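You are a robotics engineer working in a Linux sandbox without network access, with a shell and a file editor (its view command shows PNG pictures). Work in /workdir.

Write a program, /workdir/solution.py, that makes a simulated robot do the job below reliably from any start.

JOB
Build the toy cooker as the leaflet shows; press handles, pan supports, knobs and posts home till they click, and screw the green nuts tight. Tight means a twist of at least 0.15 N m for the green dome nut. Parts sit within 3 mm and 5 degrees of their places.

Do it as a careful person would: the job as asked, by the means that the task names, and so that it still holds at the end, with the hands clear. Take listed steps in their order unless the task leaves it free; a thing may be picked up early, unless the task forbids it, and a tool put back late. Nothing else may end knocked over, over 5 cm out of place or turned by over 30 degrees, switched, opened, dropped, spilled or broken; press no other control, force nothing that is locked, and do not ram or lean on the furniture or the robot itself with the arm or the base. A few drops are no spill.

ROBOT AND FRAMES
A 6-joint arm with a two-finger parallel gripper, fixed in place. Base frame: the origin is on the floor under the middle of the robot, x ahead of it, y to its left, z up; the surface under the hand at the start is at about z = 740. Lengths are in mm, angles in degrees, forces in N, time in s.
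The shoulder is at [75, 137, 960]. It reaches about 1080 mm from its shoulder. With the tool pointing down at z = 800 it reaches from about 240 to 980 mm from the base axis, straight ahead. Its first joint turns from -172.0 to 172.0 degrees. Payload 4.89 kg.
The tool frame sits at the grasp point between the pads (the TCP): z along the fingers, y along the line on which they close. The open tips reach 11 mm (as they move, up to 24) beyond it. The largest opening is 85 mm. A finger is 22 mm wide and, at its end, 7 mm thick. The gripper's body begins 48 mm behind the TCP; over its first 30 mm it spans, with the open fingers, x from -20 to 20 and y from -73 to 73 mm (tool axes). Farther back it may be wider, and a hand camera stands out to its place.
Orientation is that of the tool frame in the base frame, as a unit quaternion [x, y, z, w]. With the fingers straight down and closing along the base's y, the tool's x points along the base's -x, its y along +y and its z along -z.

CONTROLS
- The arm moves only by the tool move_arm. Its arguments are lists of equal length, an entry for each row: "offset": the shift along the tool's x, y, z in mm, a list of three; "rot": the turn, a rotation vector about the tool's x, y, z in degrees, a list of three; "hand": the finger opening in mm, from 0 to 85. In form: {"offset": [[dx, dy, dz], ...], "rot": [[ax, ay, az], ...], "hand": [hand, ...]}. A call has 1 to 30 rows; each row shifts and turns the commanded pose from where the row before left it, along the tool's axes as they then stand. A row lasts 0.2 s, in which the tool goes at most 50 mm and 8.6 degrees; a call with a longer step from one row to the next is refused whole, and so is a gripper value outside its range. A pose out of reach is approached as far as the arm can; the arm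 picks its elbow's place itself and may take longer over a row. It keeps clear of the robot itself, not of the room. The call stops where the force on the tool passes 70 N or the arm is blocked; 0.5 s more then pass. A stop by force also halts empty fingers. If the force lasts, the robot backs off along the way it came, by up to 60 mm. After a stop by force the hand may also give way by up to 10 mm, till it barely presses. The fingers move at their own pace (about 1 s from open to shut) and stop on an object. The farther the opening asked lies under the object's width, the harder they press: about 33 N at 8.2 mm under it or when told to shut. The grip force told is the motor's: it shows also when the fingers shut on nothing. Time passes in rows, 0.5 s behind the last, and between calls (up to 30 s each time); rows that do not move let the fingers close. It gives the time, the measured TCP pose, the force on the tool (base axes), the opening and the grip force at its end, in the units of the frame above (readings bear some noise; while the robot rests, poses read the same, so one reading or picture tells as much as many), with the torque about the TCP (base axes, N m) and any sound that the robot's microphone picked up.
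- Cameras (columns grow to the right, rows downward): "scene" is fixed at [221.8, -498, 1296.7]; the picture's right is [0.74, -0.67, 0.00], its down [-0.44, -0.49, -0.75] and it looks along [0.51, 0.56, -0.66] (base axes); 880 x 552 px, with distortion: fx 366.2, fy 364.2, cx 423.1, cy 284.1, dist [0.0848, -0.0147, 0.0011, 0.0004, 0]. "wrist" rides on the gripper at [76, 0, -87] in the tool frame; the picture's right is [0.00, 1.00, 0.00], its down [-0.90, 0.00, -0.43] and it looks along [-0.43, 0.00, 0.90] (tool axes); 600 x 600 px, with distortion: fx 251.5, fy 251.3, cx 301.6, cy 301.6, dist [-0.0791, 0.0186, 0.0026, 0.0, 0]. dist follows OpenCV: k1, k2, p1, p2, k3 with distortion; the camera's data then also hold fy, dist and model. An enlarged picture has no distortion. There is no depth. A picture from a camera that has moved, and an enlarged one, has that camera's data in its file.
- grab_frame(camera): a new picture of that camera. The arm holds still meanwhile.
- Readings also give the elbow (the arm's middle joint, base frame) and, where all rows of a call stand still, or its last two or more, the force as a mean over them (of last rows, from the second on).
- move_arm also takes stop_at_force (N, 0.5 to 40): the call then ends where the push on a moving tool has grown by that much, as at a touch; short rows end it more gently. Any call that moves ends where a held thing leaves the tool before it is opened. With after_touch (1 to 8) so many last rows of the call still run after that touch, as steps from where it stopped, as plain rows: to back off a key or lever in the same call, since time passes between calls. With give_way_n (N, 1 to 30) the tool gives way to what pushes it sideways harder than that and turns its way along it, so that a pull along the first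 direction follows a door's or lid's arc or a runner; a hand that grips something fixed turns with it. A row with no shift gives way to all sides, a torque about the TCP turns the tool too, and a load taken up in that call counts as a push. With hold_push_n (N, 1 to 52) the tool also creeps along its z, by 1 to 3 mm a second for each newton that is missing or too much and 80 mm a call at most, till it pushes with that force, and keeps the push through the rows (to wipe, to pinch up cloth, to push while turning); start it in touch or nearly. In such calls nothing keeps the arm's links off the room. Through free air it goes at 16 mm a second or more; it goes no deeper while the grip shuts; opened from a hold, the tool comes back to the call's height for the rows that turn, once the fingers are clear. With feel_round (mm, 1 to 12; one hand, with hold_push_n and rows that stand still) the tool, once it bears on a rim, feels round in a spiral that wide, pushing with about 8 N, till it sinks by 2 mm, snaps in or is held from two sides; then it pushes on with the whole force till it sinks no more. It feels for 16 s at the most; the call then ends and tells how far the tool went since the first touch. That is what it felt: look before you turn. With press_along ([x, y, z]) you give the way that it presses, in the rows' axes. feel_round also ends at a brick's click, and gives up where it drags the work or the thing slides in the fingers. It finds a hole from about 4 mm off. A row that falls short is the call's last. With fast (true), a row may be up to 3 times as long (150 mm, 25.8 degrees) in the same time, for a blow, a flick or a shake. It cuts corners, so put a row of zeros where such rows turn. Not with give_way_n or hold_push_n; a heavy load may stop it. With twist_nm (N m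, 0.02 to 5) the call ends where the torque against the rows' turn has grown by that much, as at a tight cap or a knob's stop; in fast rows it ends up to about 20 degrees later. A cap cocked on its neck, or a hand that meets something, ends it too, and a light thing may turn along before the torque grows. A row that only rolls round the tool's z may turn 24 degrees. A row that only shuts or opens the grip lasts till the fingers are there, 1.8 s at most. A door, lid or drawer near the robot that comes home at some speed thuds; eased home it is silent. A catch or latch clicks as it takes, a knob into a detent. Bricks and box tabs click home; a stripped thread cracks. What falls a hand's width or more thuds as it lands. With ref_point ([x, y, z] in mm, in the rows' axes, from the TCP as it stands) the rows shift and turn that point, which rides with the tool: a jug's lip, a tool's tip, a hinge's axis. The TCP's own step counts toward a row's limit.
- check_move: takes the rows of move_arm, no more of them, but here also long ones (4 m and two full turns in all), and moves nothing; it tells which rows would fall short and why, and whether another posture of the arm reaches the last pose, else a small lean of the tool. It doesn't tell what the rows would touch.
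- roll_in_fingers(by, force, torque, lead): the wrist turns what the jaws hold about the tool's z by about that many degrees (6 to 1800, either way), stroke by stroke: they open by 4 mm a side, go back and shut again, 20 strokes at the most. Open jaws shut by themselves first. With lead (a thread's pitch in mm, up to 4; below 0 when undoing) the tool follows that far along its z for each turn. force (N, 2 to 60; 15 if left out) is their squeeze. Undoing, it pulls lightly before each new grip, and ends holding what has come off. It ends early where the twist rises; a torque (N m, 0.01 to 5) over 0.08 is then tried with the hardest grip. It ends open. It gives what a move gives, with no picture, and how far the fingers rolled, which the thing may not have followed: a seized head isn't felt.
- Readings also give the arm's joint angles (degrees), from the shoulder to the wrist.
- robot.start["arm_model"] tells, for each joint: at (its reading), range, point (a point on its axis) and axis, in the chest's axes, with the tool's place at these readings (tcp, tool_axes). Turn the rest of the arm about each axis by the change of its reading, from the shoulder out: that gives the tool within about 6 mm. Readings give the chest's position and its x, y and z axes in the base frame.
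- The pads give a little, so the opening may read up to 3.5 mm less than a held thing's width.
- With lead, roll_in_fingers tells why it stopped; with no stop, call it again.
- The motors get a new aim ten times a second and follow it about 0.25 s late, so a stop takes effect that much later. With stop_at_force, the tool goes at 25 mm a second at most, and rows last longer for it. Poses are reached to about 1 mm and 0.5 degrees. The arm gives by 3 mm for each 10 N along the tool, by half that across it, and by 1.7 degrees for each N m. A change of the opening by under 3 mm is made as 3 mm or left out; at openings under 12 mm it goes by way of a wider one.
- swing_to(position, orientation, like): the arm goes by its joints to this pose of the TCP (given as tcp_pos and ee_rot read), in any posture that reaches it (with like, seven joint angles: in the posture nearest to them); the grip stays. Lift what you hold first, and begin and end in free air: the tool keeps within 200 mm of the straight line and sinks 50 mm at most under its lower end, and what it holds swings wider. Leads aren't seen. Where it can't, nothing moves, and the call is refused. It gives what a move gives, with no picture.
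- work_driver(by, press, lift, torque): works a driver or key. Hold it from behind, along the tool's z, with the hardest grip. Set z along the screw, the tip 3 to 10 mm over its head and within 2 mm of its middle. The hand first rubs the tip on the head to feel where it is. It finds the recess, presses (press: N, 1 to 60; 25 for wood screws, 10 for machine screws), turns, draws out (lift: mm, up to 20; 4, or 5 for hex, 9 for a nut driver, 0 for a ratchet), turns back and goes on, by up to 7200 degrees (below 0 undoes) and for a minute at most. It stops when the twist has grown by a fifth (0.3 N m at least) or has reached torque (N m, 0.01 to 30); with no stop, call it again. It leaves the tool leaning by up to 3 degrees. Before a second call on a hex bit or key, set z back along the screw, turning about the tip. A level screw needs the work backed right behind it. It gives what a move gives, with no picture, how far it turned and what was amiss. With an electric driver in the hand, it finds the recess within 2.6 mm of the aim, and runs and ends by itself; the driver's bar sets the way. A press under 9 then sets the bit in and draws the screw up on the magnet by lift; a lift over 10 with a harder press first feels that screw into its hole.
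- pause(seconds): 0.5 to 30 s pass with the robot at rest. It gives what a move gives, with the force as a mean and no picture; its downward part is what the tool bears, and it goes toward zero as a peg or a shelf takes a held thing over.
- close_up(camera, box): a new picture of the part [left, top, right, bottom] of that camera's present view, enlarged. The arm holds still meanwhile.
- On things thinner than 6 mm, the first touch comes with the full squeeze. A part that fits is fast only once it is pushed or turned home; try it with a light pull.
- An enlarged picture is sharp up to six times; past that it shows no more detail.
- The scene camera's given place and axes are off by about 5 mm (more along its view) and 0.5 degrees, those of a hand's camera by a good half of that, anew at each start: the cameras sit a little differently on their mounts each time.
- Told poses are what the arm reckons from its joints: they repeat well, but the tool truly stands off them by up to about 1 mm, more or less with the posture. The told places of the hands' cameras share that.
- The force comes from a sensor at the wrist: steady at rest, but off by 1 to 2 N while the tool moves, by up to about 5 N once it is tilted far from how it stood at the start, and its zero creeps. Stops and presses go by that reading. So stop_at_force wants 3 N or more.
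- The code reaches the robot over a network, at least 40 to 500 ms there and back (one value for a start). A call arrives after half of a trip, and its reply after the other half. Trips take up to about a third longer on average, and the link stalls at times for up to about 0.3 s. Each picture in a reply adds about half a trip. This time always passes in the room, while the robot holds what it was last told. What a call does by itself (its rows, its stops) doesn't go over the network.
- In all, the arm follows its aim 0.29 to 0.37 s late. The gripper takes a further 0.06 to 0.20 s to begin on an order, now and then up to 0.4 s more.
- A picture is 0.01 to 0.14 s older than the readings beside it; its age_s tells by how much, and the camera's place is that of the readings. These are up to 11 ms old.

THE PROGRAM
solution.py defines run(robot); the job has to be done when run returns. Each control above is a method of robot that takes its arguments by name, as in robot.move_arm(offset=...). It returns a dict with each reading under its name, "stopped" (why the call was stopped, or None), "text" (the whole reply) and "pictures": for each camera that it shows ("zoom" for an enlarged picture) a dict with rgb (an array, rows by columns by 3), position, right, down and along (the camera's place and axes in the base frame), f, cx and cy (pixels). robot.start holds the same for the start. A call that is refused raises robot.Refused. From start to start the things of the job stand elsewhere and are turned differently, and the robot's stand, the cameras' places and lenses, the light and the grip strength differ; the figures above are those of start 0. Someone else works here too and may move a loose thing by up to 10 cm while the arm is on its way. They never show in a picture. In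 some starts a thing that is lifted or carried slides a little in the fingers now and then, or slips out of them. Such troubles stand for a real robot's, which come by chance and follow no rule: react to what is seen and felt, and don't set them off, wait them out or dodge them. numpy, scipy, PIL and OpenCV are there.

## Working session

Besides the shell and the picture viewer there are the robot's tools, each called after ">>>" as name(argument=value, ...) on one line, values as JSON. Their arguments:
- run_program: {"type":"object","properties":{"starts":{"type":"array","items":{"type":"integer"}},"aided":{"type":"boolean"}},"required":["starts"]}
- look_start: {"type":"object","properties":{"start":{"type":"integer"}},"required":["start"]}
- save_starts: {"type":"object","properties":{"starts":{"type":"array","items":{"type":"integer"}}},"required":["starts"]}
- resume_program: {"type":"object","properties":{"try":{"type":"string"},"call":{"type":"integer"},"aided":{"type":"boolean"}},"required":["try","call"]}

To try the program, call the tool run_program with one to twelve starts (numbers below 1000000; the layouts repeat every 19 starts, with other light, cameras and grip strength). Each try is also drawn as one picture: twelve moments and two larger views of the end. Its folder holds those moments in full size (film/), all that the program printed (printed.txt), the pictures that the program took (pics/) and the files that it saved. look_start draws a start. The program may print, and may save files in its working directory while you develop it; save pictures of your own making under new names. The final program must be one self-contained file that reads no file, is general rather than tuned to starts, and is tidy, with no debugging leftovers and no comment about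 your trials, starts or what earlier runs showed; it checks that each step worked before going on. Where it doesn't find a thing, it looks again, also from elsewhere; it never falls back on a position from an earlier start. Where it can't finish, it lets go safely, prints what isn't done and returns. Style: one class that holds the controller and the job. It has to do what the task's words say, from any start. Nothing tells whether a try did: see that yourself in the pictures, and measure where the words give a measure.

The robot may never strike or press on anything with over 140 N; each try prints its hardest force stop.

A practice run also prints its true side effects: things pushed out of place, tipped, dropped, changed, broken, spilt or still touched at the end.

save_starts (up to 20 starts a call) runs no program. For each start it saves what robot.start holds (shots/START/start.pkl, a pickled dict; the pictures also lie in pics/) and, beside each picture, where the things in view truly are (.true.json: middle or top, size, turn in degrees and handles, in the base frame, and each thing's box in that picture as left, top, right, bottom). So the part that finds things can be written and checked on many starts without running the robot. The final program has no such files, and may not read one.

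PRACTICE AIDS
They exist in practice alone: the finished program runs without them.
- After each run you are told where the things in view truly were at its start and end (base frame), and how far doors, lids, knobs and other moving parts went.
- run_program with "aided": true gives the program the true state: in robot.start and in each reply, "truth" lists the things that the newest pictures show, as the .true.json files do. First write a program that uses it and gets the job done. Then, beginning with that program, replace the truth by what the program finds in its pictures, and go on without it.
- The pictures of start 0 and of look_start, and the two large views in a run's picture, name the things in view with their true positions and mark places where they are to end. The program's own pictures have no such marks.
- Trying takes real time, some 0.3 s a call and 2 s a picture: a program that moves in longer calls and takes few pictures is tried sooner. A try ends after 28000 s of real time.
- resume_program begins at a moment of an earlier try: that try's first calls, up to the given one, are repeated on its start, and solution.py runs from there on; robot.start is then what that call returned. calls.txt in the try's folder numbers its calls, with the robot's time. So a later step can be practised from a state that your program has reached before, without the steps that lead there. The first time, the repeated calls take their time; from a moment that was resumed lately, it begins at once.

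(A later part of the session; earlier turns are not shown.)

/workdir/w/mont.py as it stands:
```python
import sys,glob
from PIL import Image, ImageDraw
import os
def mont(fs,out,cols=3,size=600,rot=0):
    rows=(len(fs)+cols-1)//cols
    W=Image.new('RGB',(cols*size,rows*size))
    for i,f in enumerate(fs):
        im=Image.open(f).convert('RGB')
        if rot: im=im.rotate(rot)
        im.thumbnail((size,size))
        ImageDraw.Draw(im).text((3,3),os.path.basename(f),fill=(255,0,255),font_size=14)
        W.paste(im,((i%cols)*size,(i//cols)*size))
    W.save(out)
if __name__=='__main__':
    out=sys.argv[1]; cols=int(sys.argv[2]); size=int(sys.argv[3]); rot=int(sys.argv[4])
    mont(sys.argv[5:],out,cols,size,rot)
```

View /workdir/runs/056_start167/film.png

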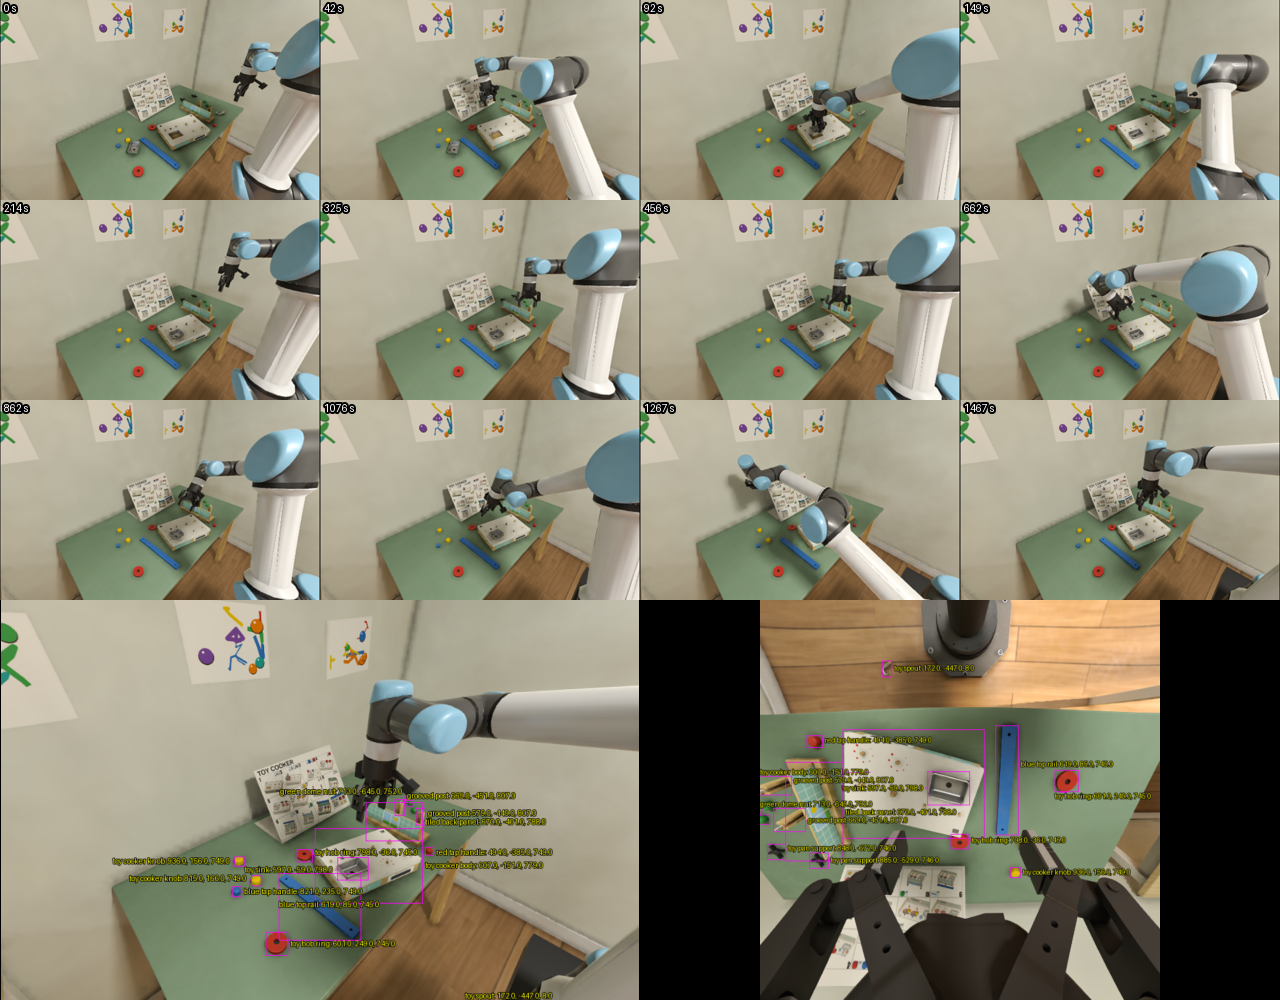

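```bash
cd /workdir; sed -n 80,112p runs/056_start167/calls.txt; ls runs/056_start167/pics | grep png | head -40; echo; grep -n "def enter_small" -A62 solution.py
```

```text
80 183.7 s move_arm
81 185.3 s move_arm
82 186.8 s move_arm
83 188.1 s move_arm
84 189.9 s move_arm
85 191.6 s move_arm
86 198.8 s move_arm
87 200.4 s move_arm
88 202.1 s move_arm
89 204.3 s move_arm
90 204.4 s close_up
91 206.0 s move_arm
92 207.7 s move_arm
93 214.0 s move_arm
94 214.1 s grab_frame
95 217.4 s move_arm
96 217.5 s grab_frame
97 220.8 s move_arm
98 220.9 s grab_frame
99 223.4 s move_arm
100 223.5 s grab_frame
101 226.8 s move_arm
102 226.9 s grab_frame
103 230.2 s move_arm
104 230.3 s grab_frame
105 239.9 s move_arm
106 241.9 s move_arm
107 242.0 s close_up
108 243.9 s move_arm
109 245.5 s move_arm
110 245.6 s close_up
111 248.3 s move_arm
112 252.0 s move_arm
000_scene.png
000_wrist.png
002_wrist.png
005_wrist.png
007_wrist.png
010_wrist.png
012_wrist.png
015_wrist.png
019_wrist.png
023_wrist.png
025_wrist.png
029_wrist.png
032_wrist.png
034_wrist.png
039_zoom.png
050_zoom.png
051_wrist.png
061_zoom.png
066_zoom.png
076_zoom.png
086_zoom.png
097_zoom.png
098_wrist.png
115_zoom.png
120_wrist.png
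122_wrist.png
124_wrist.png
126_wrist.png
129_wrist.png
131_wrist.png
135_zoom.png
138_zoom.png
141_zoom.png
145_zoom.png
149_zoom.png
152_zoom.png
155_zoom.png
159_zoom.png
163_zoom.png
166_zoom.png

1792:    def enter_small(self, T):
1793-        """Lowers a small part into its seat, as far as the finger tips stay clear; a nut, to the
1794-        start of its thread. A low part that bears on the rim feels round. A tall one would only
1795-        swing in the fingers, so it is lifted and tried a little to the side."""
1796-        name, clicks = self.held.name, self.clicks
1797-        entry, tall, inside = KINDS[name].entry, name in ("spout", "post"), 7 if name == "nut" else 4.5
1798-        floor = max(T[2, 3], self.find("body").pose[2, 3]) + 1.2
1799-
1800-        def leeway():
1801-            return carry(self.tool(), self.hand_cloud(self.now["grip_width"]))[:, 2].min() - floor
1802-
1803-        def under(height):
1804-            return self.height(T) < height or self.clicks > clicks or leeway() < 1
1805-
1806-        if name == "nut":
1807-            self.gauge(T)
1808-            self.held.pose = pose(NUT_OFFSET) @ self.held.pose
1809-        for nudge in NUDGES if tall else NUDGES[:1]:
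1810-            above = self.over(shifted(T, T[:3, :2] @ nudge), entry + 4)
1811-            self.lower(above)
1812-            self.trim(above)
1813-            free = self.now["wrist_force"]
1814-            self.move(shifted(self.aim, -min(entry + 7, leeway()) * UP), step=3, stop_at_force=4)
1815-            if not under(1.5):
1816-                self.push(8)
1817-            if under(entry - 4):
1818-                break
1819-        if not under(inside) and under(entry - 4 if tall else entry + 6):
1820-            if self.push(10, feel_round=3.5) and name == "nut":
1821-                inside = entry
1822-            self.ease(free)
1823-        return under(inside)
1824-
1825-    def enter_long(self, T):
1826-        """Lowers a long part into its seat. It swings in the fingers if an end catches, so it is
1827-        looked at when just inside, and else lifted and tried a little to the side."""
1828-        entry = KINDS[self.held.name].entry
1829-        for nudge in NUDGES:
1830-            before = self.gauge(T)
1831-            above = shifted(T, T[:3, :2] @ nudge)
1832-            self.lower(self.over(above, entry + 3))
1833-            self.trim(self.over(above, entry + 3), lever=130)
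1834-            self.move(shifted(self.aim, -9 * UP), step=1.5, stop_at_force=4)
1835-            after = self.look_across()
1836-            level = after.share >= 0.5 * before.share and apart(after.pose, before.pose)[0] < 2.5
1837-            if self.height(T) < entry - 4 and (level or before.share < 0.3):
1838-                self.move(shifted(self.aim, -(self.height(T) + 3) * UP), step=4, stop_at_force=6)
1839-                if self.height(T) < 3:
1840-                    return True
1841-            self.lift(entry + 24 - self.height(T))
1842-            self.look_at_load()
1843-        return False
1844-
1845-    def put(self, seat):
1846-        """Brings the load to its seat, sets it in and looks whether it sits."""
1847-        name, what = self.held.name, KINDS[self.held.name]
1848-        T = self.hover(seat)
1849-        clicks = self.clicks
1850-        if not (self.enter_long(T) if what.span > 200 else self.enter_small(T)):
1851-            self.lift(what.entry + 24 - self.height(T))
1852-            raise Setback(f"the {name} did not go into its seat")
1853-        thing = self.thing(name, T, self.find("body"), seat)
1854-        self.let_go(thing)
```

```bash
cd /workdir; python3 - <<'E'
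from PIL import Image, ImageDraw
import glob
ss=[159,160,161,162,163,164,165,166,168,169,170]
W=Image.new('RGB',(4*400,3*400))
for i,s in enumerate(ss):
    im=Image.open(f'runs/056_start{s}/film.png').convert('RGB').crop((760,600,1160,1000))
    ImageDraw.Draw(im).text((3,3),str(s),fill=(255,0,255),font_size=16)
    W.paste(im,((i%4)*400,(i//4)*400))
W.save('w/end056a.png')
for s in ss:
    f=glob.glob(f'runs/056_start{s}/film/11_*')[0]; print(s,Image.open(f).size, sorted(glob.glob(f'runs/056_start{s}/pics/*.png'))[-4:])
E
```

```text
159 (640, 400) ['runs/056_start159/pics/635_zoom.png', 'runs/056_start159/pics/638_zoom.png', 'runs/056_start159/pics/640_zoom.png', 'runs/056_start159/pics/644_zoom.png']
160 (640, 400) ['runs/056_start160/pics/704_zoom.png', 'runs/056_start160/pics/706_zoom.png', 'runs/056_start160/pics/709_zoom.png', 'runs/056_start160/pics/712_zoom.png']
161 (640, 400) ['runs/056_start161/pics/838_zoom.png', 'runs/056_start161/pics/841_zoom.png', 'runs/056_start161/pics/843_zoom.png', 'runs/056_start161/pics/845_zoom.png']
162 (640, 400) ['runs/056_start162/pics/670_zoom.png', 'runs/056_start162/pics/672_zoom.png', 'runs/056_start162/pics/674_zoom.png', 'runs/056_start162/pics/676_zoom.png']
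163 (640, 400) ['runs/056_start163/pics/617_zoom.png', 'runs/056_start163/pics/619_zoom.png', 'runs/056_start163/pics/621_zoom.png', 'runs/056_start163/pics/627_zoom.png']
164 (640, 400) ['runs/056_start164/pics/613_zoom.png', 'runs/056_start164/pics/615_zoom.png', 'runs/056_start164/pics/618_zoom.png', 'runs/056_start164/pics/620_zoom.png']
165 (640, 400) ['runs/056_start165/pics/580_zoom.png', 'runs/056_start165/pics/582_zoom.png', 'runs/056_start165/pics/584_zoom.png', 'runs/056_start165/pics/586_zoom.png']
166 (640, 400) ['runs/056_start166/pics/585_zoom.png', 'runs/056_start166/pics/587_zoom.png', 'runs/056_start166/pics/589_zoom.png', 'runs/056_start166/pics/591_zoom.png']
168 (640, 400) ['runs/056_start168/pics/741_zoom.png', 'runs/056_start168/pics/743_zoom.png', 'runs/056_start168/pics/746_zoom.png', 'runs/056_start168/pics/748_zoom.png']
169 (640, 400) ['runs/056_start169/pics/608_zoom.png', 'runs/056_start169/pics/610_zoom.png', 'runs/056_start169/pics/612_zoom.png', 'runs/056_start169/pics/614_zoom.png']
170 (640, 400) ['runs/056_start170/pics/588_zoom.png', 'runs/056_start170/pics/590_zoom.png', 'runs/056_start170/pics/592_zoom.png', 'runs/056_start170/pics/595_zoom.png']
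```

```bash
cd /workdir; python3 w/mont.py w/a.png 4 400 0 runs/056_start167/pics/{066_zoom,076_zoom,086_zoom,097_zoom,098_wrist,115_zoom,120_wrist}.png runs/056_start167/film/04_*.png; sed -n 1845,1900p solution.py; grep -n "def let_go" -A32 solution.py; grep -n "def ease" -A22 solution.py; grep -n "def push" -A22 solution.py
```

```text
    def put(self, seat):
        """Brings the load to its seat, sets it in and looks whether it sits."""
        name, what = self.held.name, KINDS[self.held.name]
        T = self.hover(seat)
        clicks = self.clicks
        if not (self.enter_long(T) if what.span > 200 else self.enter_small(T)):
            self.lift(what.entry + 24 - self.height(T))
            raise Setback(f"the {name} did not go into its seat")
        thing = self.thing(name, T, self.find("body"), seat)
        self.let_go(thing)
        if name != "nut":
            self.leave(thing)
            thing.done = self.clicks > clicks or not what.clicks
            if not self.sits(thing, all_round=name == "panel"):
                self.give_up(thing, "does not sit as it should")
        return thing

    def press_home(self, thing):
        """Presses on a part's top with the shut fingers till it clicks."""
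        top = carry(thing.pose, KINDS[thing.name].corners)[:, 2].max()
        poses = [pose(*thing.pose[:2, 3], top + finger_tip(0), yaw_of(self.aim) + 180 + yaw) @ DOWN
                 for yaw in sorted(range(-180, 180, 30), key=abs)]
        T = max(poses, key=lambda T: min(self.clearance(T, 0, [thing], close=True), 10))
        self.set_fingers(0)
        self.travel(shifted(T, 14 * UP))
        self.move(shifted(T, -3 * UP), step=3, stop_at_force=6)
        clicks = self.clicks
        for force in (20, 35, 50):
            if self.clicks == clicks:
                self.push(force)
        height = self.tool()[2, 3] - T[2, 3]
        self.move(shifted(self.aim, 40 * UP))
        if self.clicks == clicks and not -4 < height < 2:
            self.give_up(thing, "did not click home")

    def screw(self, nut):
        """Screws a nut down on its stud till it is tight."""
        body, hold = self.find("body"), grip(2 * DOME[0][0], 6.5, 0)
        self.opening = hold.ajar
        home = nut.examined and self.slip(nut, body.pose @ nut.seat)[1] < 2
        if apart(self.aim, nut.pose)[0] > 45:
            place, _ = self.best_seat("nut", nut.seat, inverse(hold.pose), hold.ajar)
            if place is None:
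                raise Setback("no room at the nut")
            self.travel(shifted(body.pose @ place @ hold.pose, 50 * UP))
            if self.look_at_body() < 0.25:
                raise Setback("the body is not where it was")
        nut.pose = body.pose @ nut.seat
        T = pose(*nut.pose[:3, 3], yaw_of(self.aim) + 180) @ hold.pose
        for _ in range(6):
            self.lower(T)
            self.trim(T, within=0.7)
            self.call("roll_in_fingers", by=1800, force=20, torque=0.25, lead=1.0)
            self.aim = self.tool()
            if self.now["stopped"]:
                break
1686:    def let_go(self, thing):
1687-        """Opens the fingers on the load, which from now on is this thing."""
1688-        held, self.held = self.held, None
1689-        self.things.append(thing)
1690-        self.set_fingers(held.hold.ajar)
1691-        self.aim = self.tool()
1692-
1693-    def leave(self, thing):
1694-        """Draws the open hand back from a thing, then up."""
1695-        back = self.aim @ pose(z=-40)
1696-        up = self.raised(back, max(back[2, 3], self.lookout(thing, self.aim)[2, 3]))
1697-        self.send(self.line(self.aim, back, 15) + self.line(back, up, 25), still=3)
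1698-
1699-    def over(self, T, height):
1700-        """The tool's pose that holds the load so high over the pose T."""
1701-        return shifted(T, height * UP) @ inverse(self.held.pose)
1702-
1703-    def height(self, T):
1704-        """How high the load is over the pose T."""
1705-        return (self.tool() @ self.held.pose)[2, 3] - T[2, 3]
1706-
1707-    def push(self, force, **options):
1708-        """Presses straight down, then eases off. Tells whether feeling round found a way in."""
1709-        down = (-self.aim[2, :3]).round(4).tolist()
1710-        sank = self.send([], still=5, hold_push_n=force, press_along=down, **options)
1711-        self.send([], still=4, hold_push_n=2, press_along=down)
1712-        return sank
1713-
1714-    def ease(self, free):
1715-        """Gives way till the seat hardly pushes the load sideways. free is the force that the wrist
1716-        reads with the load in the air."""
1717-        for _ in range(6):
1718-            aside = np.subtract(self.now["wrist_force"], free) * [1, 1, 0]
1714:    def ease(self, free):
1715-        """Gives way till the seat hardly pushes the load sideways. free is the force that the wrist
1716-        reads with the load in the air."""
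1717-        for _ in range(6):
1718-            aside = np.subtract(self.now["wrist_force"], free) * [1, 1, 0]
1719-            if np.linalg.norm(aside) < 2:
1720-                break
1721-            self.move(shifted(self.aim, 0.13 * aside))
1722-
1723-    def lay_down(self, T, host=None, doubt=False):
1724-        """Lays the load down at the pose T, and looks how it lies if that is in doubt."""
1725-        self.travel(self.over(T, 25))
1726-        self.look_at_load()
1727-        if host:
1728-            self.lower(self.over(T, 18))
1729-            self.trim(self.over(T, 18))
1730-        else:
1731-            self.move(self.over(T, self.height(T)))
1732-        self.move(shifted(self.aim, -(self.height(T) + 4) * UP), step=3, stop_at_force=4)
1733-        thing = self.thing(self.held.name, T, host)
1734-        self.let_go(thing)
1735-        self.leave(thing)
1736-        if doubt or self.footing(thing)[2, 2] < 0.9:
1707:    def push(self, force, **options):
1708-        """Presses straight down, then eases off. Tells whether feeling round found a way in."""
1709-        down = (-self.aim[2, :3]).round(4).tolist()
1710-        sank = self.send([], still=5, hold_push_n=force, press_along=down, **options)
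1711-        self.send([], still=4, hold_push_n=2, press_along=down)
1712-        return sank
1713-
1714-    def ease(self, free):
1715-        """Gives way till the seat hardly pushes the load sideways. free is the force that the wrist
1716-        reads with the load in the air."""
1717-        for _ in range(6):
1718-            aside = np.subtract(self.now["wrist_force"], free) * [1, 1, 0]
1719-            if np.linalg.norm(aside) < 2:
1720-                break
1721-            self.move(shifted(self.aim, 0.13 * aside))
1722-
1723-    def lay_down(self, T, host=None, doubt=False):
1724-        """Lays the load down at the pose T, and looks how it lies if that is in doubt."""
1725-        self.travel(self.over(T, 25))
1726-        self.look_at_load()
1727-        if host:
1728-            self.lower(self.over(T, 18))
1729-            self.trim(self.over(T, 18))
```

View /workdir/w/a.png

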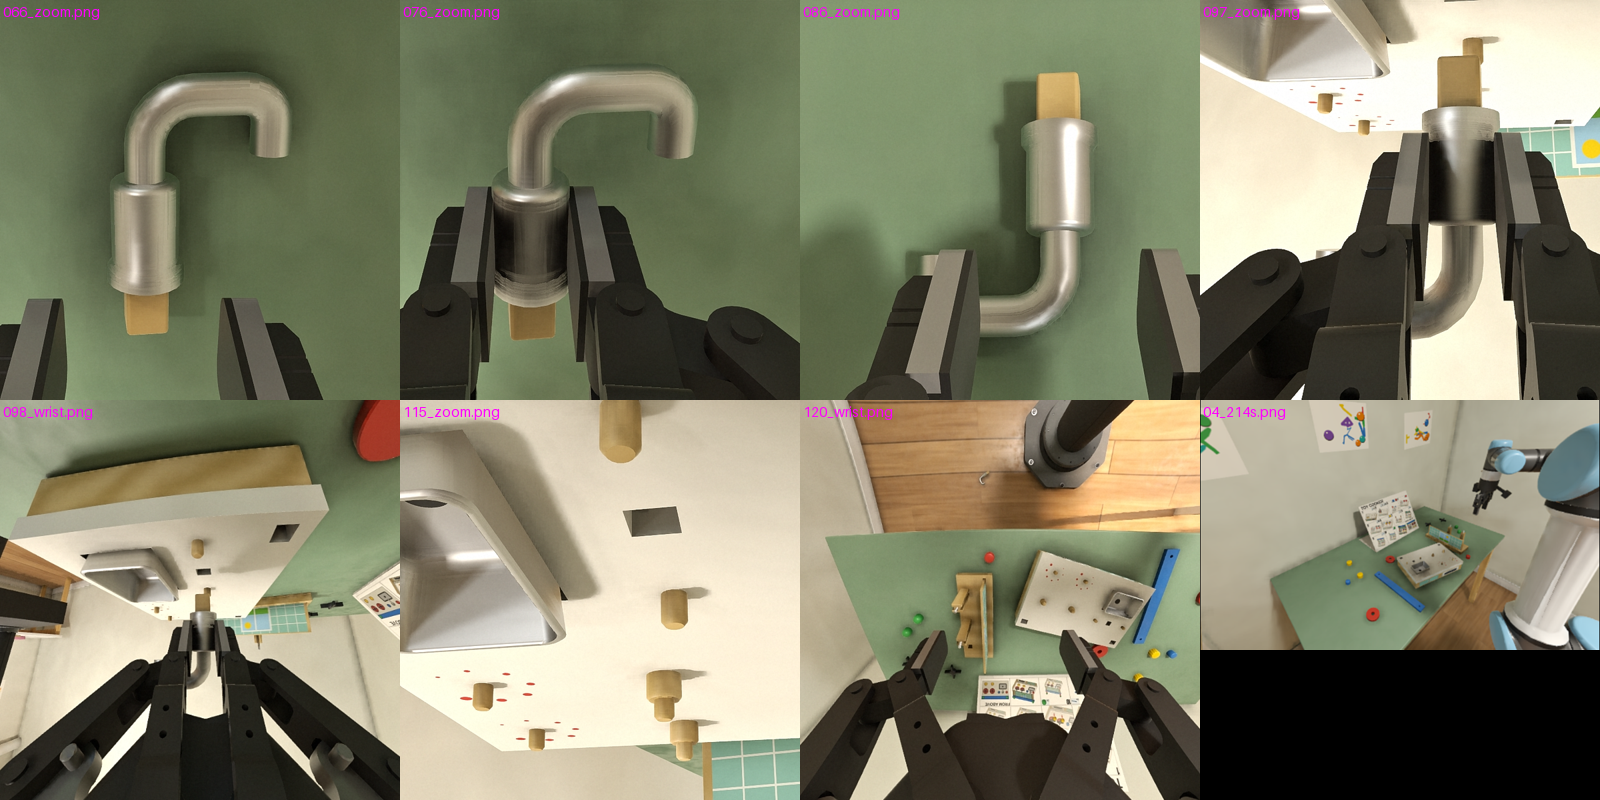

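View /workdir/w/end056a.png

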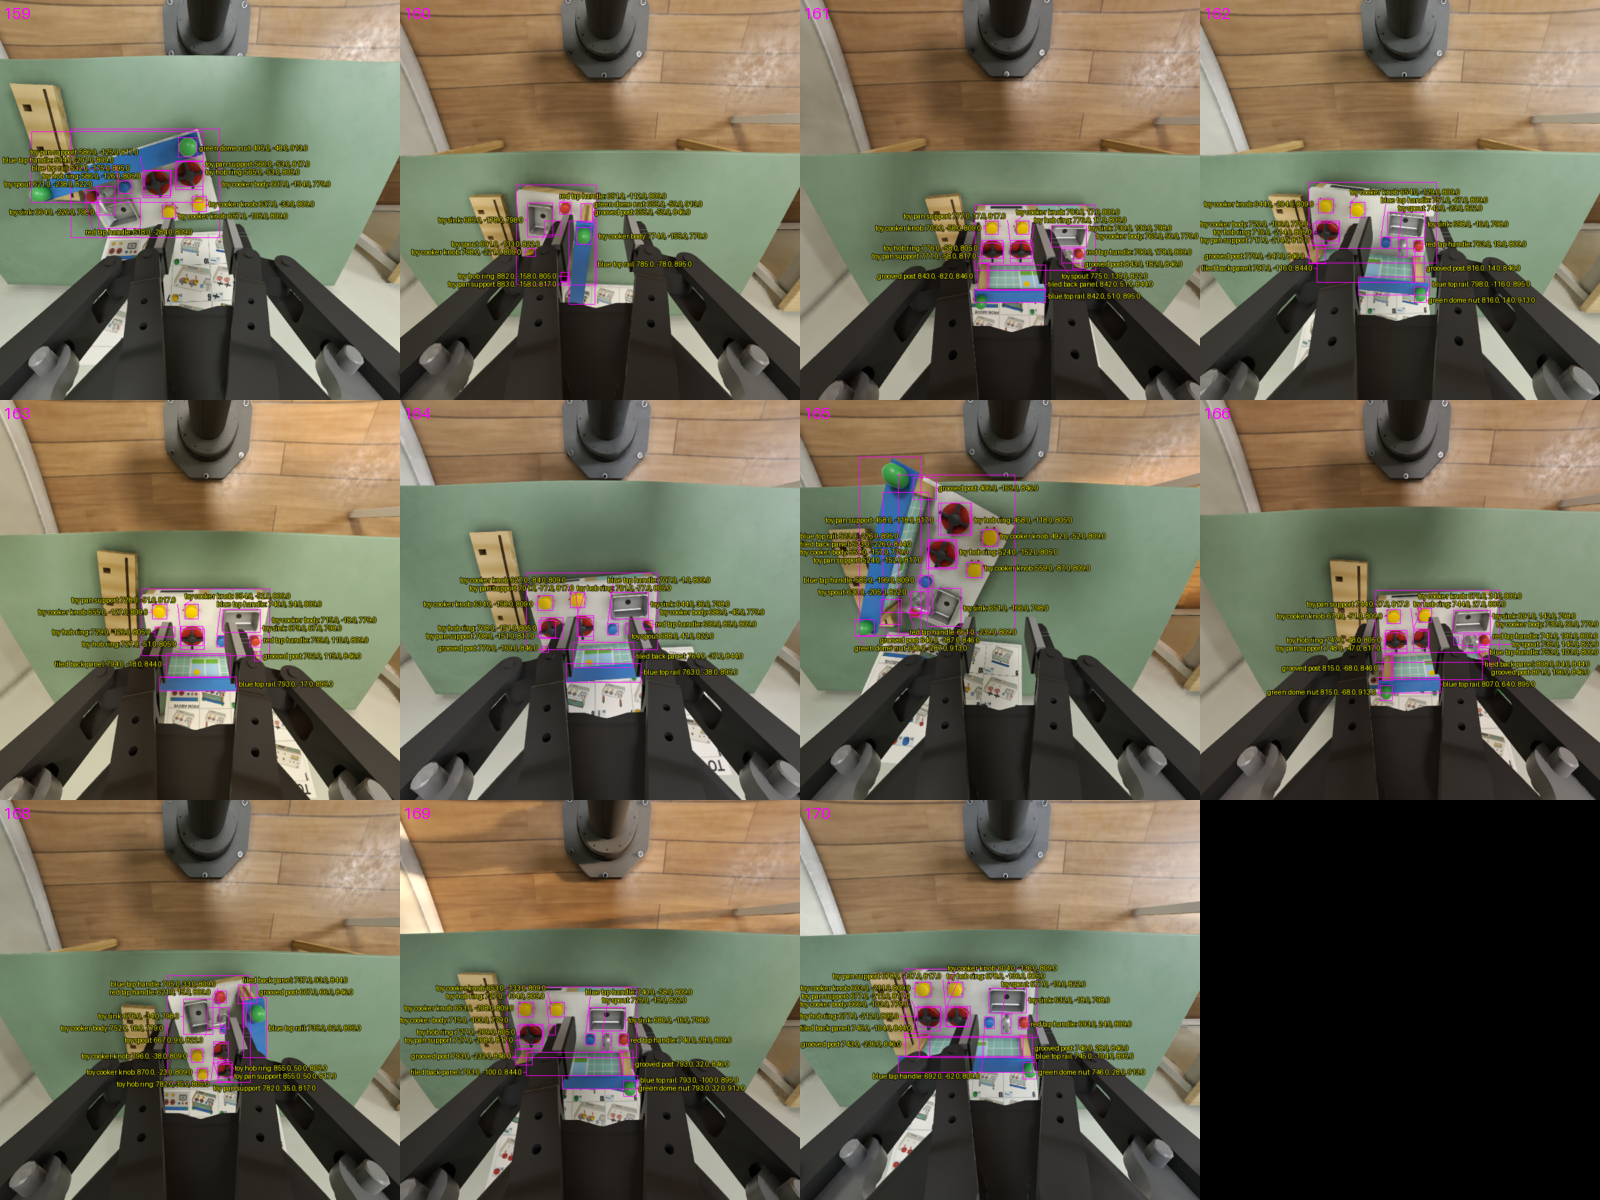

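```bash
cd /workdir; python3 - <<'E'
from PIL import Image, ImageDraw
import glob, numpy as np, cv2
ss=[159,160,161,162,163,164,165,166,168,169,170]
W=Image.new('RGB',(4*400,3*300))
for i,s in enumerate(ss):
    im=Image.open(glob.glob(f'runs/056_start{s}/film/11_*')[0]).convert('RGB')
    h=cv2.cvtColor(np.array(im),cv2.COLOR_RGB2HSV)
    m=((h[...,0]>100)&(h[...,0]<118)&(h[...,1]>150)&(h[...,2]>70)).astype(np.uint8)
    m[:130]=0
    n,l,st,c=cv2.connectedComponentsWithStats(m)
    k=1+np.argmax(st[1:,4]); x,y=c[k]
    im=im.crop((int(x-100),int(y-65),int(x+100),int(y+85))).resize((400,300),Image.LANCZOS)
    ImageDraw.Draw(im).text((3,3),str(s),fill=(255,0,255),font_size=16)
    W.paste(im,((i%4)*400,(i//4)*300))
W.save('w/a.png')
E
for s in 152; do grep -n "" runs/046_start152/calls.txt | sed -n 1,2p; done; ls w | head -150
```

```text
1:1 2.1 s move_arm
2:2 2.2 s grab_frame
_cal.pkl
_e.py
_p.py
_pics.json
_res.py
_v.py
a.png
at.py
b.png
belief.py
bench.py
body1.py
body2.pkl
body2.py
body3.py
build.sh
c.png
cal1.pkl
cal1.py
chk.py
col.py
drops.py
ed.py
end056a.png
ex.py
final.py
final_045.py
final_056.py
final_solution.py
h.py
hand.py
last.py
lay.py
layouts.pkl
leaf0.png
leaf1.png
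lg.sh
maps.py
mont.py
p1.py
parts2.py
pick.py
rec.py
rep.py
resume.py
sc0.png
sc1.png
shape.py
side.py
slid.py
sp.py
src_v1
src_v2
src_v3
src_v4
src_v5
stud.npy
t_arm.py
t_arm2.py
t_dbg.py
t_dbg2.py
t_dbg3.py
t_drag.py
t_ex.py
t_far.py
t_far2.py
t_far3.py
t_flip.py
t_load.py
t_look.py
t_model.out
t_model.py
t_old.py
t_old2.py
t_panel.py
t_panel0.py
t_panel2.py
t_plan.py
t_rel.py
t_rescue.py
t_route.py
t_seek.py
t_shift.py
t_side.py
t_sp.py
t_sp2.py
t_spot.py
t_spout.py
t_spout2.py
t_spout3.py
t_stud.py
t_stud2.py
t_stud3.py
t_survey.py
t_tint.py
t_x.py
x_engage.py
x_engage2.py
```

View /workdir/w/a.png

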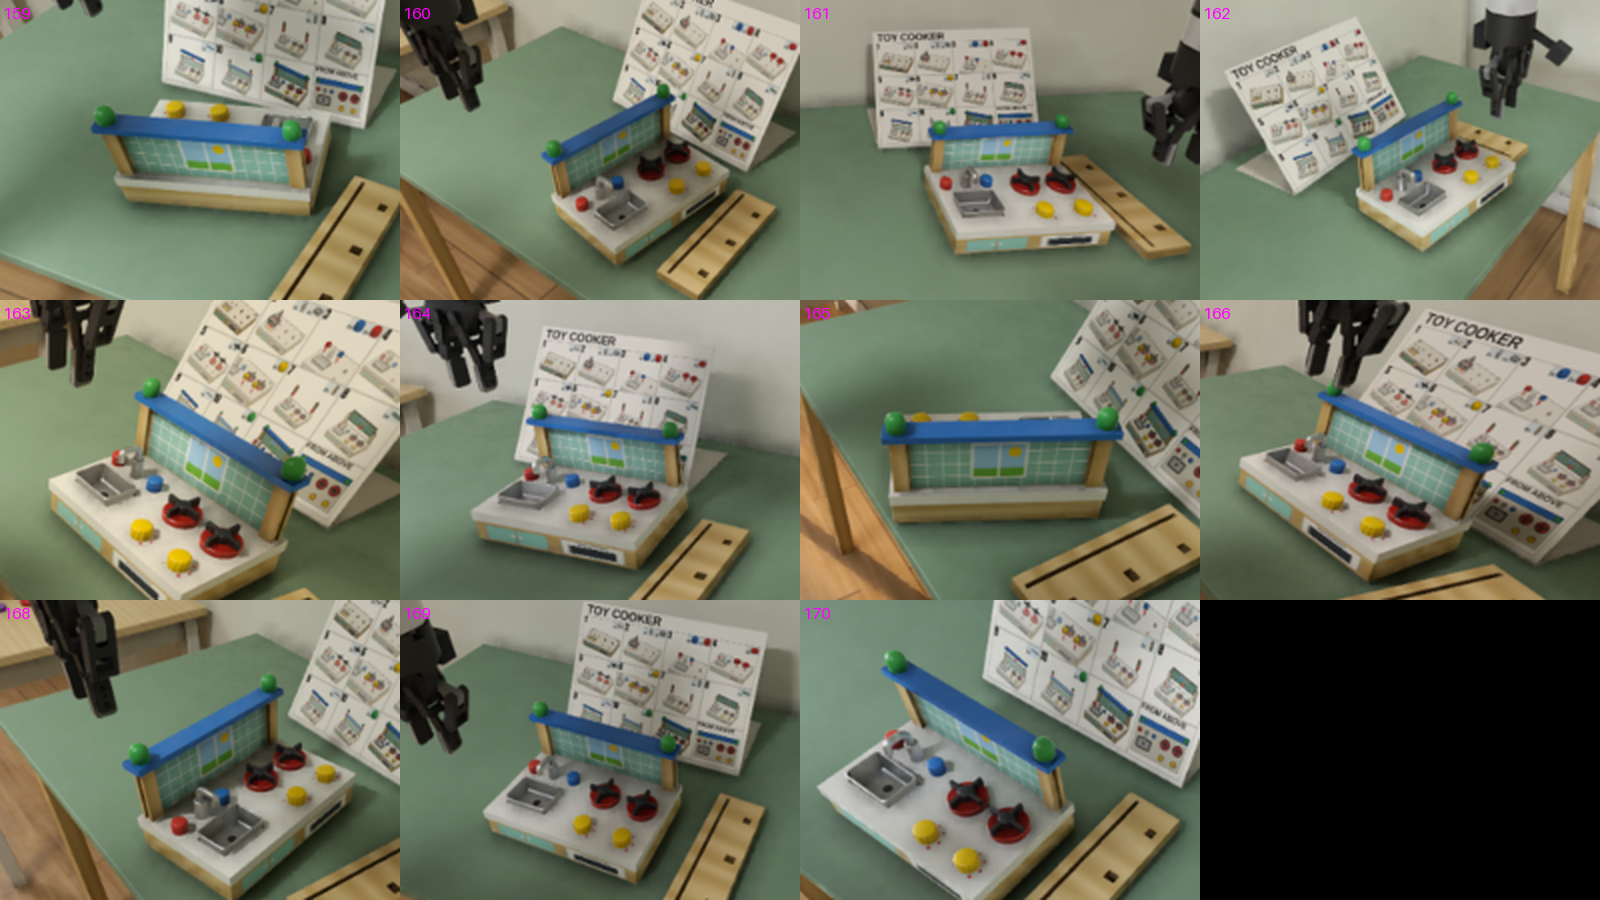

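```bash
cd /workdir
cat w/_p.py; cat src/dev_rel.py | head -80
cat > solution.py <<'E'
import numpy as np
def run(robot):
    s = robot.start
    print(s["text"])
    r = robot.grab_frame(camera="wrist")
    for t in r.get("truth", []):
        if any(k in str(t.get("name", t)) for k in ("spout", "body", "sink")):
            print(t)
    robot.close_up(camera="wrist", box=[200, 200, 400, 400])
E
```

```text
COUNT=1

def run(robot):
    b = CookerBuilder(Counted(robot)); out = []; rng = np.random.default_rng(int(abs(robot.start["tcp_pos"][0]) * 10))
    b.persist(*STEPS[0]); seat = STEPS[1][1]
    def truth():
        ts = [t for t in robot.grab_frame(camera="wrist")["truth"] if t["name"] == "toy spout"]
        return ts and (np.array(ts[0]["centre"]), ts[0]["yaw"], ts[0]["tilt"])
    try:
        b.fetch("spout", seat); T = b.hover(seat); free = b.now["wrist_force"]
        above = b.over(T, 19); b.lower(above); b.trim(above); first = truth()
        pickle.dump((first, T, b.tool(), b.held.pose, b.held.hold.lean, [t for t in robot.grab_frame(camera="wrist")["truth"] if "body" in t["name"]]), open("first.pkl", "wb"))
        if not b.enter_small(T): raise Setback("not in")
        b.ease(free); held = b.held; b.held = None; b.set_fingers(held.hold.ajar); home = truth(); A = b.tool()
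        for k in range(36):
            b.aim = b.tool(); b.move(A); b.trim(A); free = b.now["wrist_force"]
            b.set_fingers(held.hold.width - 10)
            mode = k % 2; a = rng.uniform(0, 6.283)
            b.move(shifted(b.aim, rng.uniform(2, 3.5) * np.array([np.cos(a), np.sin(a), 0])), step=1)
            b.push(10); F0 = np.subtract(b.now["wrist_force"], free)
            n = b.robot.n
            if mode: b.ease(free)
            F1 = np.subtract(b.now["wrist_force"], free); n = b.robot.n - n; before = truth()
            b.set_fingers(held.hold.ajar); after = truth()
            jumped = bool(after) and (np.linalg.norm(after[0] - before[0]) > 5 or after[2] > 8)
            out.append((mode, F0, F1, n, before, after, jumped))
            if jumped: break
    except Setback as e:
        print(e)
    pickle.dump(out, open("rel.pkl", "wb"))
    print(len(out), out and out[-1][-1])
```

>>> resume_program(try="056_start167", call=81, aided=true)

```text
start 167: the program ran to its end; ended at 186 s after 2 calls; force stops 0; side effects: tc tap is still touched; picture: runs/057_start167/film.png
truly, at the start (base frame, mm): toy cooker body middle [609.0, -150.0, 779.0], turned -107.0 degrees; toy sink middle [729.0, 180.0, 756.0], turned -52.0 degrees; toy spout middle [540.0, -578.0, 748.0], turned -154.0 degrees; toy hob ring middle [601.0, 249.0, 745.0], turned 8.0 degrees; toy hob ring middle [798.0, -36.0, 745.0], turned 170.0 degrees; tiled back panel middle [670.0, -401.0, 788.0], turned -1.0 degrees; blue top rail middle [619.0, 85.0, 745.0], turned 2.0 degrees; red tap handle middle [494.0, -385.0, 749.0], turned 113.0 degrees; blue tap handle middle [821.0, 235.0, 749.0], turned 102.0 degrees; toy pan support middle [848.0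, -672.0, 746.0], turned 9.0 degrees; toy cooker knob middle [936.0, 156.0, 749.0], turned 5.0 degrees; grooved post middle [669.0, -451.0, 807.0], turned -91.0 degrees; green dome nut middle [713.0, -645.0, 752.0], turned -104.0 degrees; toy pan support middle [885.0, -529.0, 746.0], turned 1.0 degrees; toy cooker knob middle [815.0, 166.0, 749.0], turned 110.0 degrees; grooved post middle [579.0, -449.0, 807.0], turned -91.0 degrees
truly, at the end (base frame, mm): toy cooker body middle [609.0, -150.0, 779.0], turned -107.0 degrees; toy sink middle [601.0, -59.0, 798.0], turned -107.0 degrees; toy spout middle [644.0, -73.0, 838.0], turned -107.0 degrees; toy hob ring middle [601.0, 249.0, 745.0], turned 8.0 degrees; toy hob ring middle [798.0, -36.0, 745.0], turned 170.0 degrees; tiled back panel middle [670.0, -401.0, 788.0], turned -1.0 degrees; blue top rail middle [619.0, 85.0, 745.0], turned 2.0 degrees; red tap handle middle [494.0, -385.0, 749.0], turned 113.0 degrees; blue tap handle middle [821.0, 235.0, 749.0], turned 102.0 degrees; toy pan support middle [848.0, -672.0, 746.0], turned 9.0 degrees; toy cooker knob middle [936.0, 156.0, 749.0], turned 5.0 degrees; grooved post middle [669.0, -451.0, 807.0], turned -91.0 degrees; toy pan support middle [885.0, -529.0, 746.0], turned 1.0 degrees; toy cooker knob middle [815.0, 166.0, 749.0], turned 110.0 degrees; leaflet middle [1003.0, -229.0, 873.0], turned -90.0 degrees; parts block middle [669.0, -426.0, 750.0], turned -91.0 degrees
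time: 185.3
tcp_pos: [665.1, -61.1, 844.9]
ee_rot: [0.756, 0.504, -0.347, 0.232]
wrist_force: [-1.2, -2.5, 2.6]
mean force: [-1.14, -2.53, 3.35]
wrist_torque: [0.47, -0.19, 0.03]
grip_width: 18.7
gripper_force: 36.3
joint angles: [-2.1, 39.9, 0.0, 88.9, 106.9, 135.4, 119.7]
elbow: [333.0, -3.0, 1285.9]
joints allow a turn about the tool's z of: [50.0, -290.0]
chest position: [0.1, -0.1, 960.0]
chest axes: [[1.0, 0.0, 0.0], [0.0, 1.0, 0.0], [0.0, 0.0, 1.0]]
{'name': 'toy cooker body', 'centre': [609.0, -150.0, 779.0], 'size': [300.0, 190.0, 78.0], 'yaw': -107.0, 'tilt': 0, 'foot_top_z': [740.0, 818.0]}
{'name': 'toy sink', 'centre': [601.0, -59.0, 798.0], 'size': [85.0, 58.0, 32.0], 'yaw': -107.0, 'tilt': 0, 'foot_top_z': [782.0, 814.0]}
{'name': 'toy spout', 'centre': [644.0, -73.0, 838.0], 'size': [22.0, 53.0, 75.0], 'yaw': -107.0, 'tilt': 1, 'foot_top_z': [800.0, 876.0]}
```

>>> resume_program(try="056_start167", call=83, aided=true)

```text
start 167: the program ran to its end; ended at 188 s after 2 calls; force stops 0; side effects: tc tap is still touched; picture: runs/058_start167/film.png
truly, at the start (base frame, mm): toy cooker body middle [609.0, -150.0, 779.0], turned -107.0 degrees; toy sink middle [729.0, 180.0, 756.0], turned -52.0 degrees; toy spout middle [540.0, -578.0, 748.0], turned -154.0 degrees; toy hob ring middle [601.0, 249.0, 745.0], turned 8.0 degrees; toy hob ring middle [798.0, -36.0, 745.0], turned 170.0 degrees; tiled back panel middle [670.0, -401.0, 788.0], turned -1.0 degrees; blue top rail middle [619.0, 85.0, 745.0], turned 2.0 degrees; red tap handle middle [494.0, -385.0, 749.0], turned 113.0 degrees; blue tap handle middle [821.0, 235.0, 749.0], turned 102.0 degrees; toy pan support middle [848.0, -672.0, 746.0], turned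 9.0 degrees; toy cooker knob middle [936.0, 156.0, 749.0], turned 5.0 degrees; grooved post middle [669.0, -451.0, 807.0], turned -91.0 degrees; green dome nut middle [713.0, -645.0, 752.0], turned -104.0 degrees; toy pan support middle [885.0, -529.0, 746.0], turned 1.0 degrees; toy cooker knob middle [815.0, 166.0, 749.0], turned 110.0 degrees; grooved post middle [579.0, -449.0, 807.0], turned -91.0 degrees
truly, at the end (base frame, mm): toy cooker body middle [609.0, -150.0, 779.0], turned -107.0 degrees; toy sink middle [601.0, -59.0, 798.0], turned -107.0 degrees; toy spout middle [644.0, -72.0, 836.0], turned -107.0 degrees; toy hob ring middle [601.0, 249.0, 745.0], turned 8.0 degrees; toy hob ring middle [798.0, -36.0, 745.0], turned 170.0 degrees; tiled back panel middle [670.0, -401.0, 788.0], turned -1.0 degrees; blue top rail middle [619.0, 85.0, 745.0], turned 2.0 degrees; red tap handle middle [494.0, -385.0, 749.0], turned 113.0 degrees; blue tap handle middle [821.0, 235.0, 749.0], turned 102.0 degrees; toy pan support middle [848.0, -672.0, 746.0], turned 9.0 degrees; toy cooker knob middle [936.0, 156.0, 749.0], turned 5.0 degrees; grooved post middle [669.0, -451.0, 807.0], turned -91.0 degrees; toy pan support middle [885.0, -529.0, 746.0], turned 1.0 degrees; toy cooker knob middle [815.0, 166.0, 749.0], turned 110.0 degrees; leaflet middle [1003.0, -229.0, 873.0], turned -90.0 degrees; parts block middle [669.0, -426.0, 750.0], turned -91.0 degrees
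time: 188.1
tcp_pos: [665.1, -59.7, 842.9]
ee_rot: [0.756, 0.505, -0.347, 0.233]
wrist_force: [-0.2, -3.3, 3.0]
wrist_torque: [0.59, -0.12, -0.1]
grip_width: 18.7
gripper_force: 35.8
joint angles: [-2.0, 40.1, 0.0, 88.9, 106.9, 135.4, 119.8]
elbow: [334.1, -2.9, 1285.0]
joints allow a turn about the tool's z of: [50.0, -290.0]
chest position: [0.1, -0.1, 960.0]
chest axes: [[1.0, 0.0, 0.0], [0.0, 1.0, 0.0], [0.0, 0.0, 1.0]]
stopped in row 4: the force on the tool changed by as much as was asked; the commanded pose now lies on the row's line, as far along as the tool got
{'name': 'toy cooker body', 'centre': [609.0, -150.0, 779.0], 'size': [300.0, 190.0, 78.0], 'yaw': -107.0, 'tilt': 0, 'foot_top_z': [740.0, 818.0]}
{'name': 'toy sink', 'centre': [601.0, -59.0, 798.0], 'size': [85.0, 58.0, 32.0], 'yaw': -107.0, 'tilt': 0, 'foot_top_z': [782.0, 814.0]}
{'name': 'toy spout', 'centre': [644.0, -72.0, 836.0], 'size': [22.0, 53.0, 75.0], 'yaw': -107.0, 'tilt': 1, 'foot_top_z': [798.0, 874.0]}
```

>>> resume_program(try="056_start167", call=85, aided=true)

```text
start 167: the program ran to its end; ended at 192 s after 2 calls; force stops 0; side effects: tc tap is still touched; picture: runs/059_start167/film.png
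truly, at the start (base frame, mm): toy cooker body middle [609.0, -150.0, 779.0], turned -107.0 degrees; toy sink middle [729.0, 180.0, 756.0], turned -52.0 degrees; toy spout middle [540.0, -578.0, 748.0], turned -154.0 degrees; toy hob ring middle [601.0, 249.0, 745.0], turned 8.0 degrees; toy hob ring middle [798.0, -36.0, 745.0], turned 170.0 degrees; tiled back panel middle [670.0, -401.0, 788.0], turned -1.0 degrees; blue top rail middle [619.0, 85.0, 745.0], turned 2.0 degrees; red tap handle middle [494.0, -385.0, 749.0], turned 113.0 degrees; blue tap handle middle [821.0, 235.0, 749.0], turned 102.0 degrees; toy pan support middle [848.0, -672.0, 746.0], turned 9.0 degrees; toy cooker knob middle [936.0, 156.0, 749.0], turned 5.0 degrees; grooved post middle [669.0, -451.0, 807.0], turned -91.0 degrees; green dome nut middle [713.0, -645.0, 752.0], turned -104.0 degrees; toy pan support middle [885.0, -529.0, 746.0], turned 1.0 degrees; toy cooker knob middle [815.0, 166.0, 749.0], turned 110.0 degrees; grooved post middle [579.0, -449.0, 807.0], turned -91.0 degrees
truly, at the end (base frame, mm): toy cooker body middle [609.0, -150.0, 779.0], turned -107.0 degrees; toy sink middle [601.0, -59.0, 798.0], turned -107.0 degrees; toy spout middle [644.0, -72.0, 832.0], turned -107.0 degrees; toy hob ring middle [601.0, 249.0, 745.0], turned 8.0 degrees; toy hob ring middle [798.0, -36.0, 745.0], turned 170.0 degrees; tiled back panel middle [670.0, -401.0, 788.0], turned -1.0 degrees; blue top rail middle [619.0, 85.0, 745.0], turned 2.0 degrees; red tap handle middle [494.0, -385.0, 749.0], turned 113.0 degrees; blue tap handle middle [821.0, 235.0, 749.0], turned 102.0 degrees; toy pan support middle [848.0, -672.0, 746.0], turned 9.0 degrees; toy cooker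 knob middle [936.0, 156.0, 749.0], turned 5.0 degrees; grooved post middle [669.0, -451.0, 807.0], turned -91.0 degrees; toy pan support middle [885.0, -529.0, 746.0], turned 1.0 degrees; toy cooker knob middle [815.0, 166.0, 749.0], turned 110.0 degrees; leaflet middle [1003.0, -229.0, 873.0], turned -90.0 degrees; parts block middle [669.0, -426.0, 750.0], turned -91.0 degrees
time: 191.6
tcp_pos: [665.2, -59.6, 838.7]
ee_rot: [0.756, 0.504, -0.347, 0.232]
wrist_force: [-0.1, -3.7, 2.8]
mean force: [-0.32, -3.49, 2.74]
wrist_torque: [0.61, -0.08, -0.15]
grip_width: 18.7
gripper_force: 36.3
joint angles: [-2.0, 40.5, 0.0, 89.0, 107.4, 135.4, 119.9]
elbow: [336.0, -3.0, 1282.9]
joints allow a turn about the tool's z of: [50.0, -290.0]
chest position: [0.1, -0.1, 960.0]
chest axes: [[1.0, 0.0, 0.0], [0.0, 1.0, 0.0], [0.0, 0.0, 1.0]]
{'name': 'toy cooker body', 'centre': [609.0, -150.0, 779.0], 'size': [300.0, 190.0, 78.0], 'yaw': -107.0, 'tilt': 0, 'foot_top_z': [740.0, 818.0]}
{'name': 'toy sink', 'centre': [601.0, -59.0, 798.0], 'size': [85.0, 58.0, 32.0], 'yaw': -107.0, 'tilt': 0, 'foot_top_z': [782.0, 814.0]}
{'name': 'toy spout', 'centre': [644.0, -72.0, 832.0], 'size': [22.0, 53.0, 75.0], 'yaw': -107.0, 'tilt': 1, 'foot_top_z': [794.0, 870.0]}
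```

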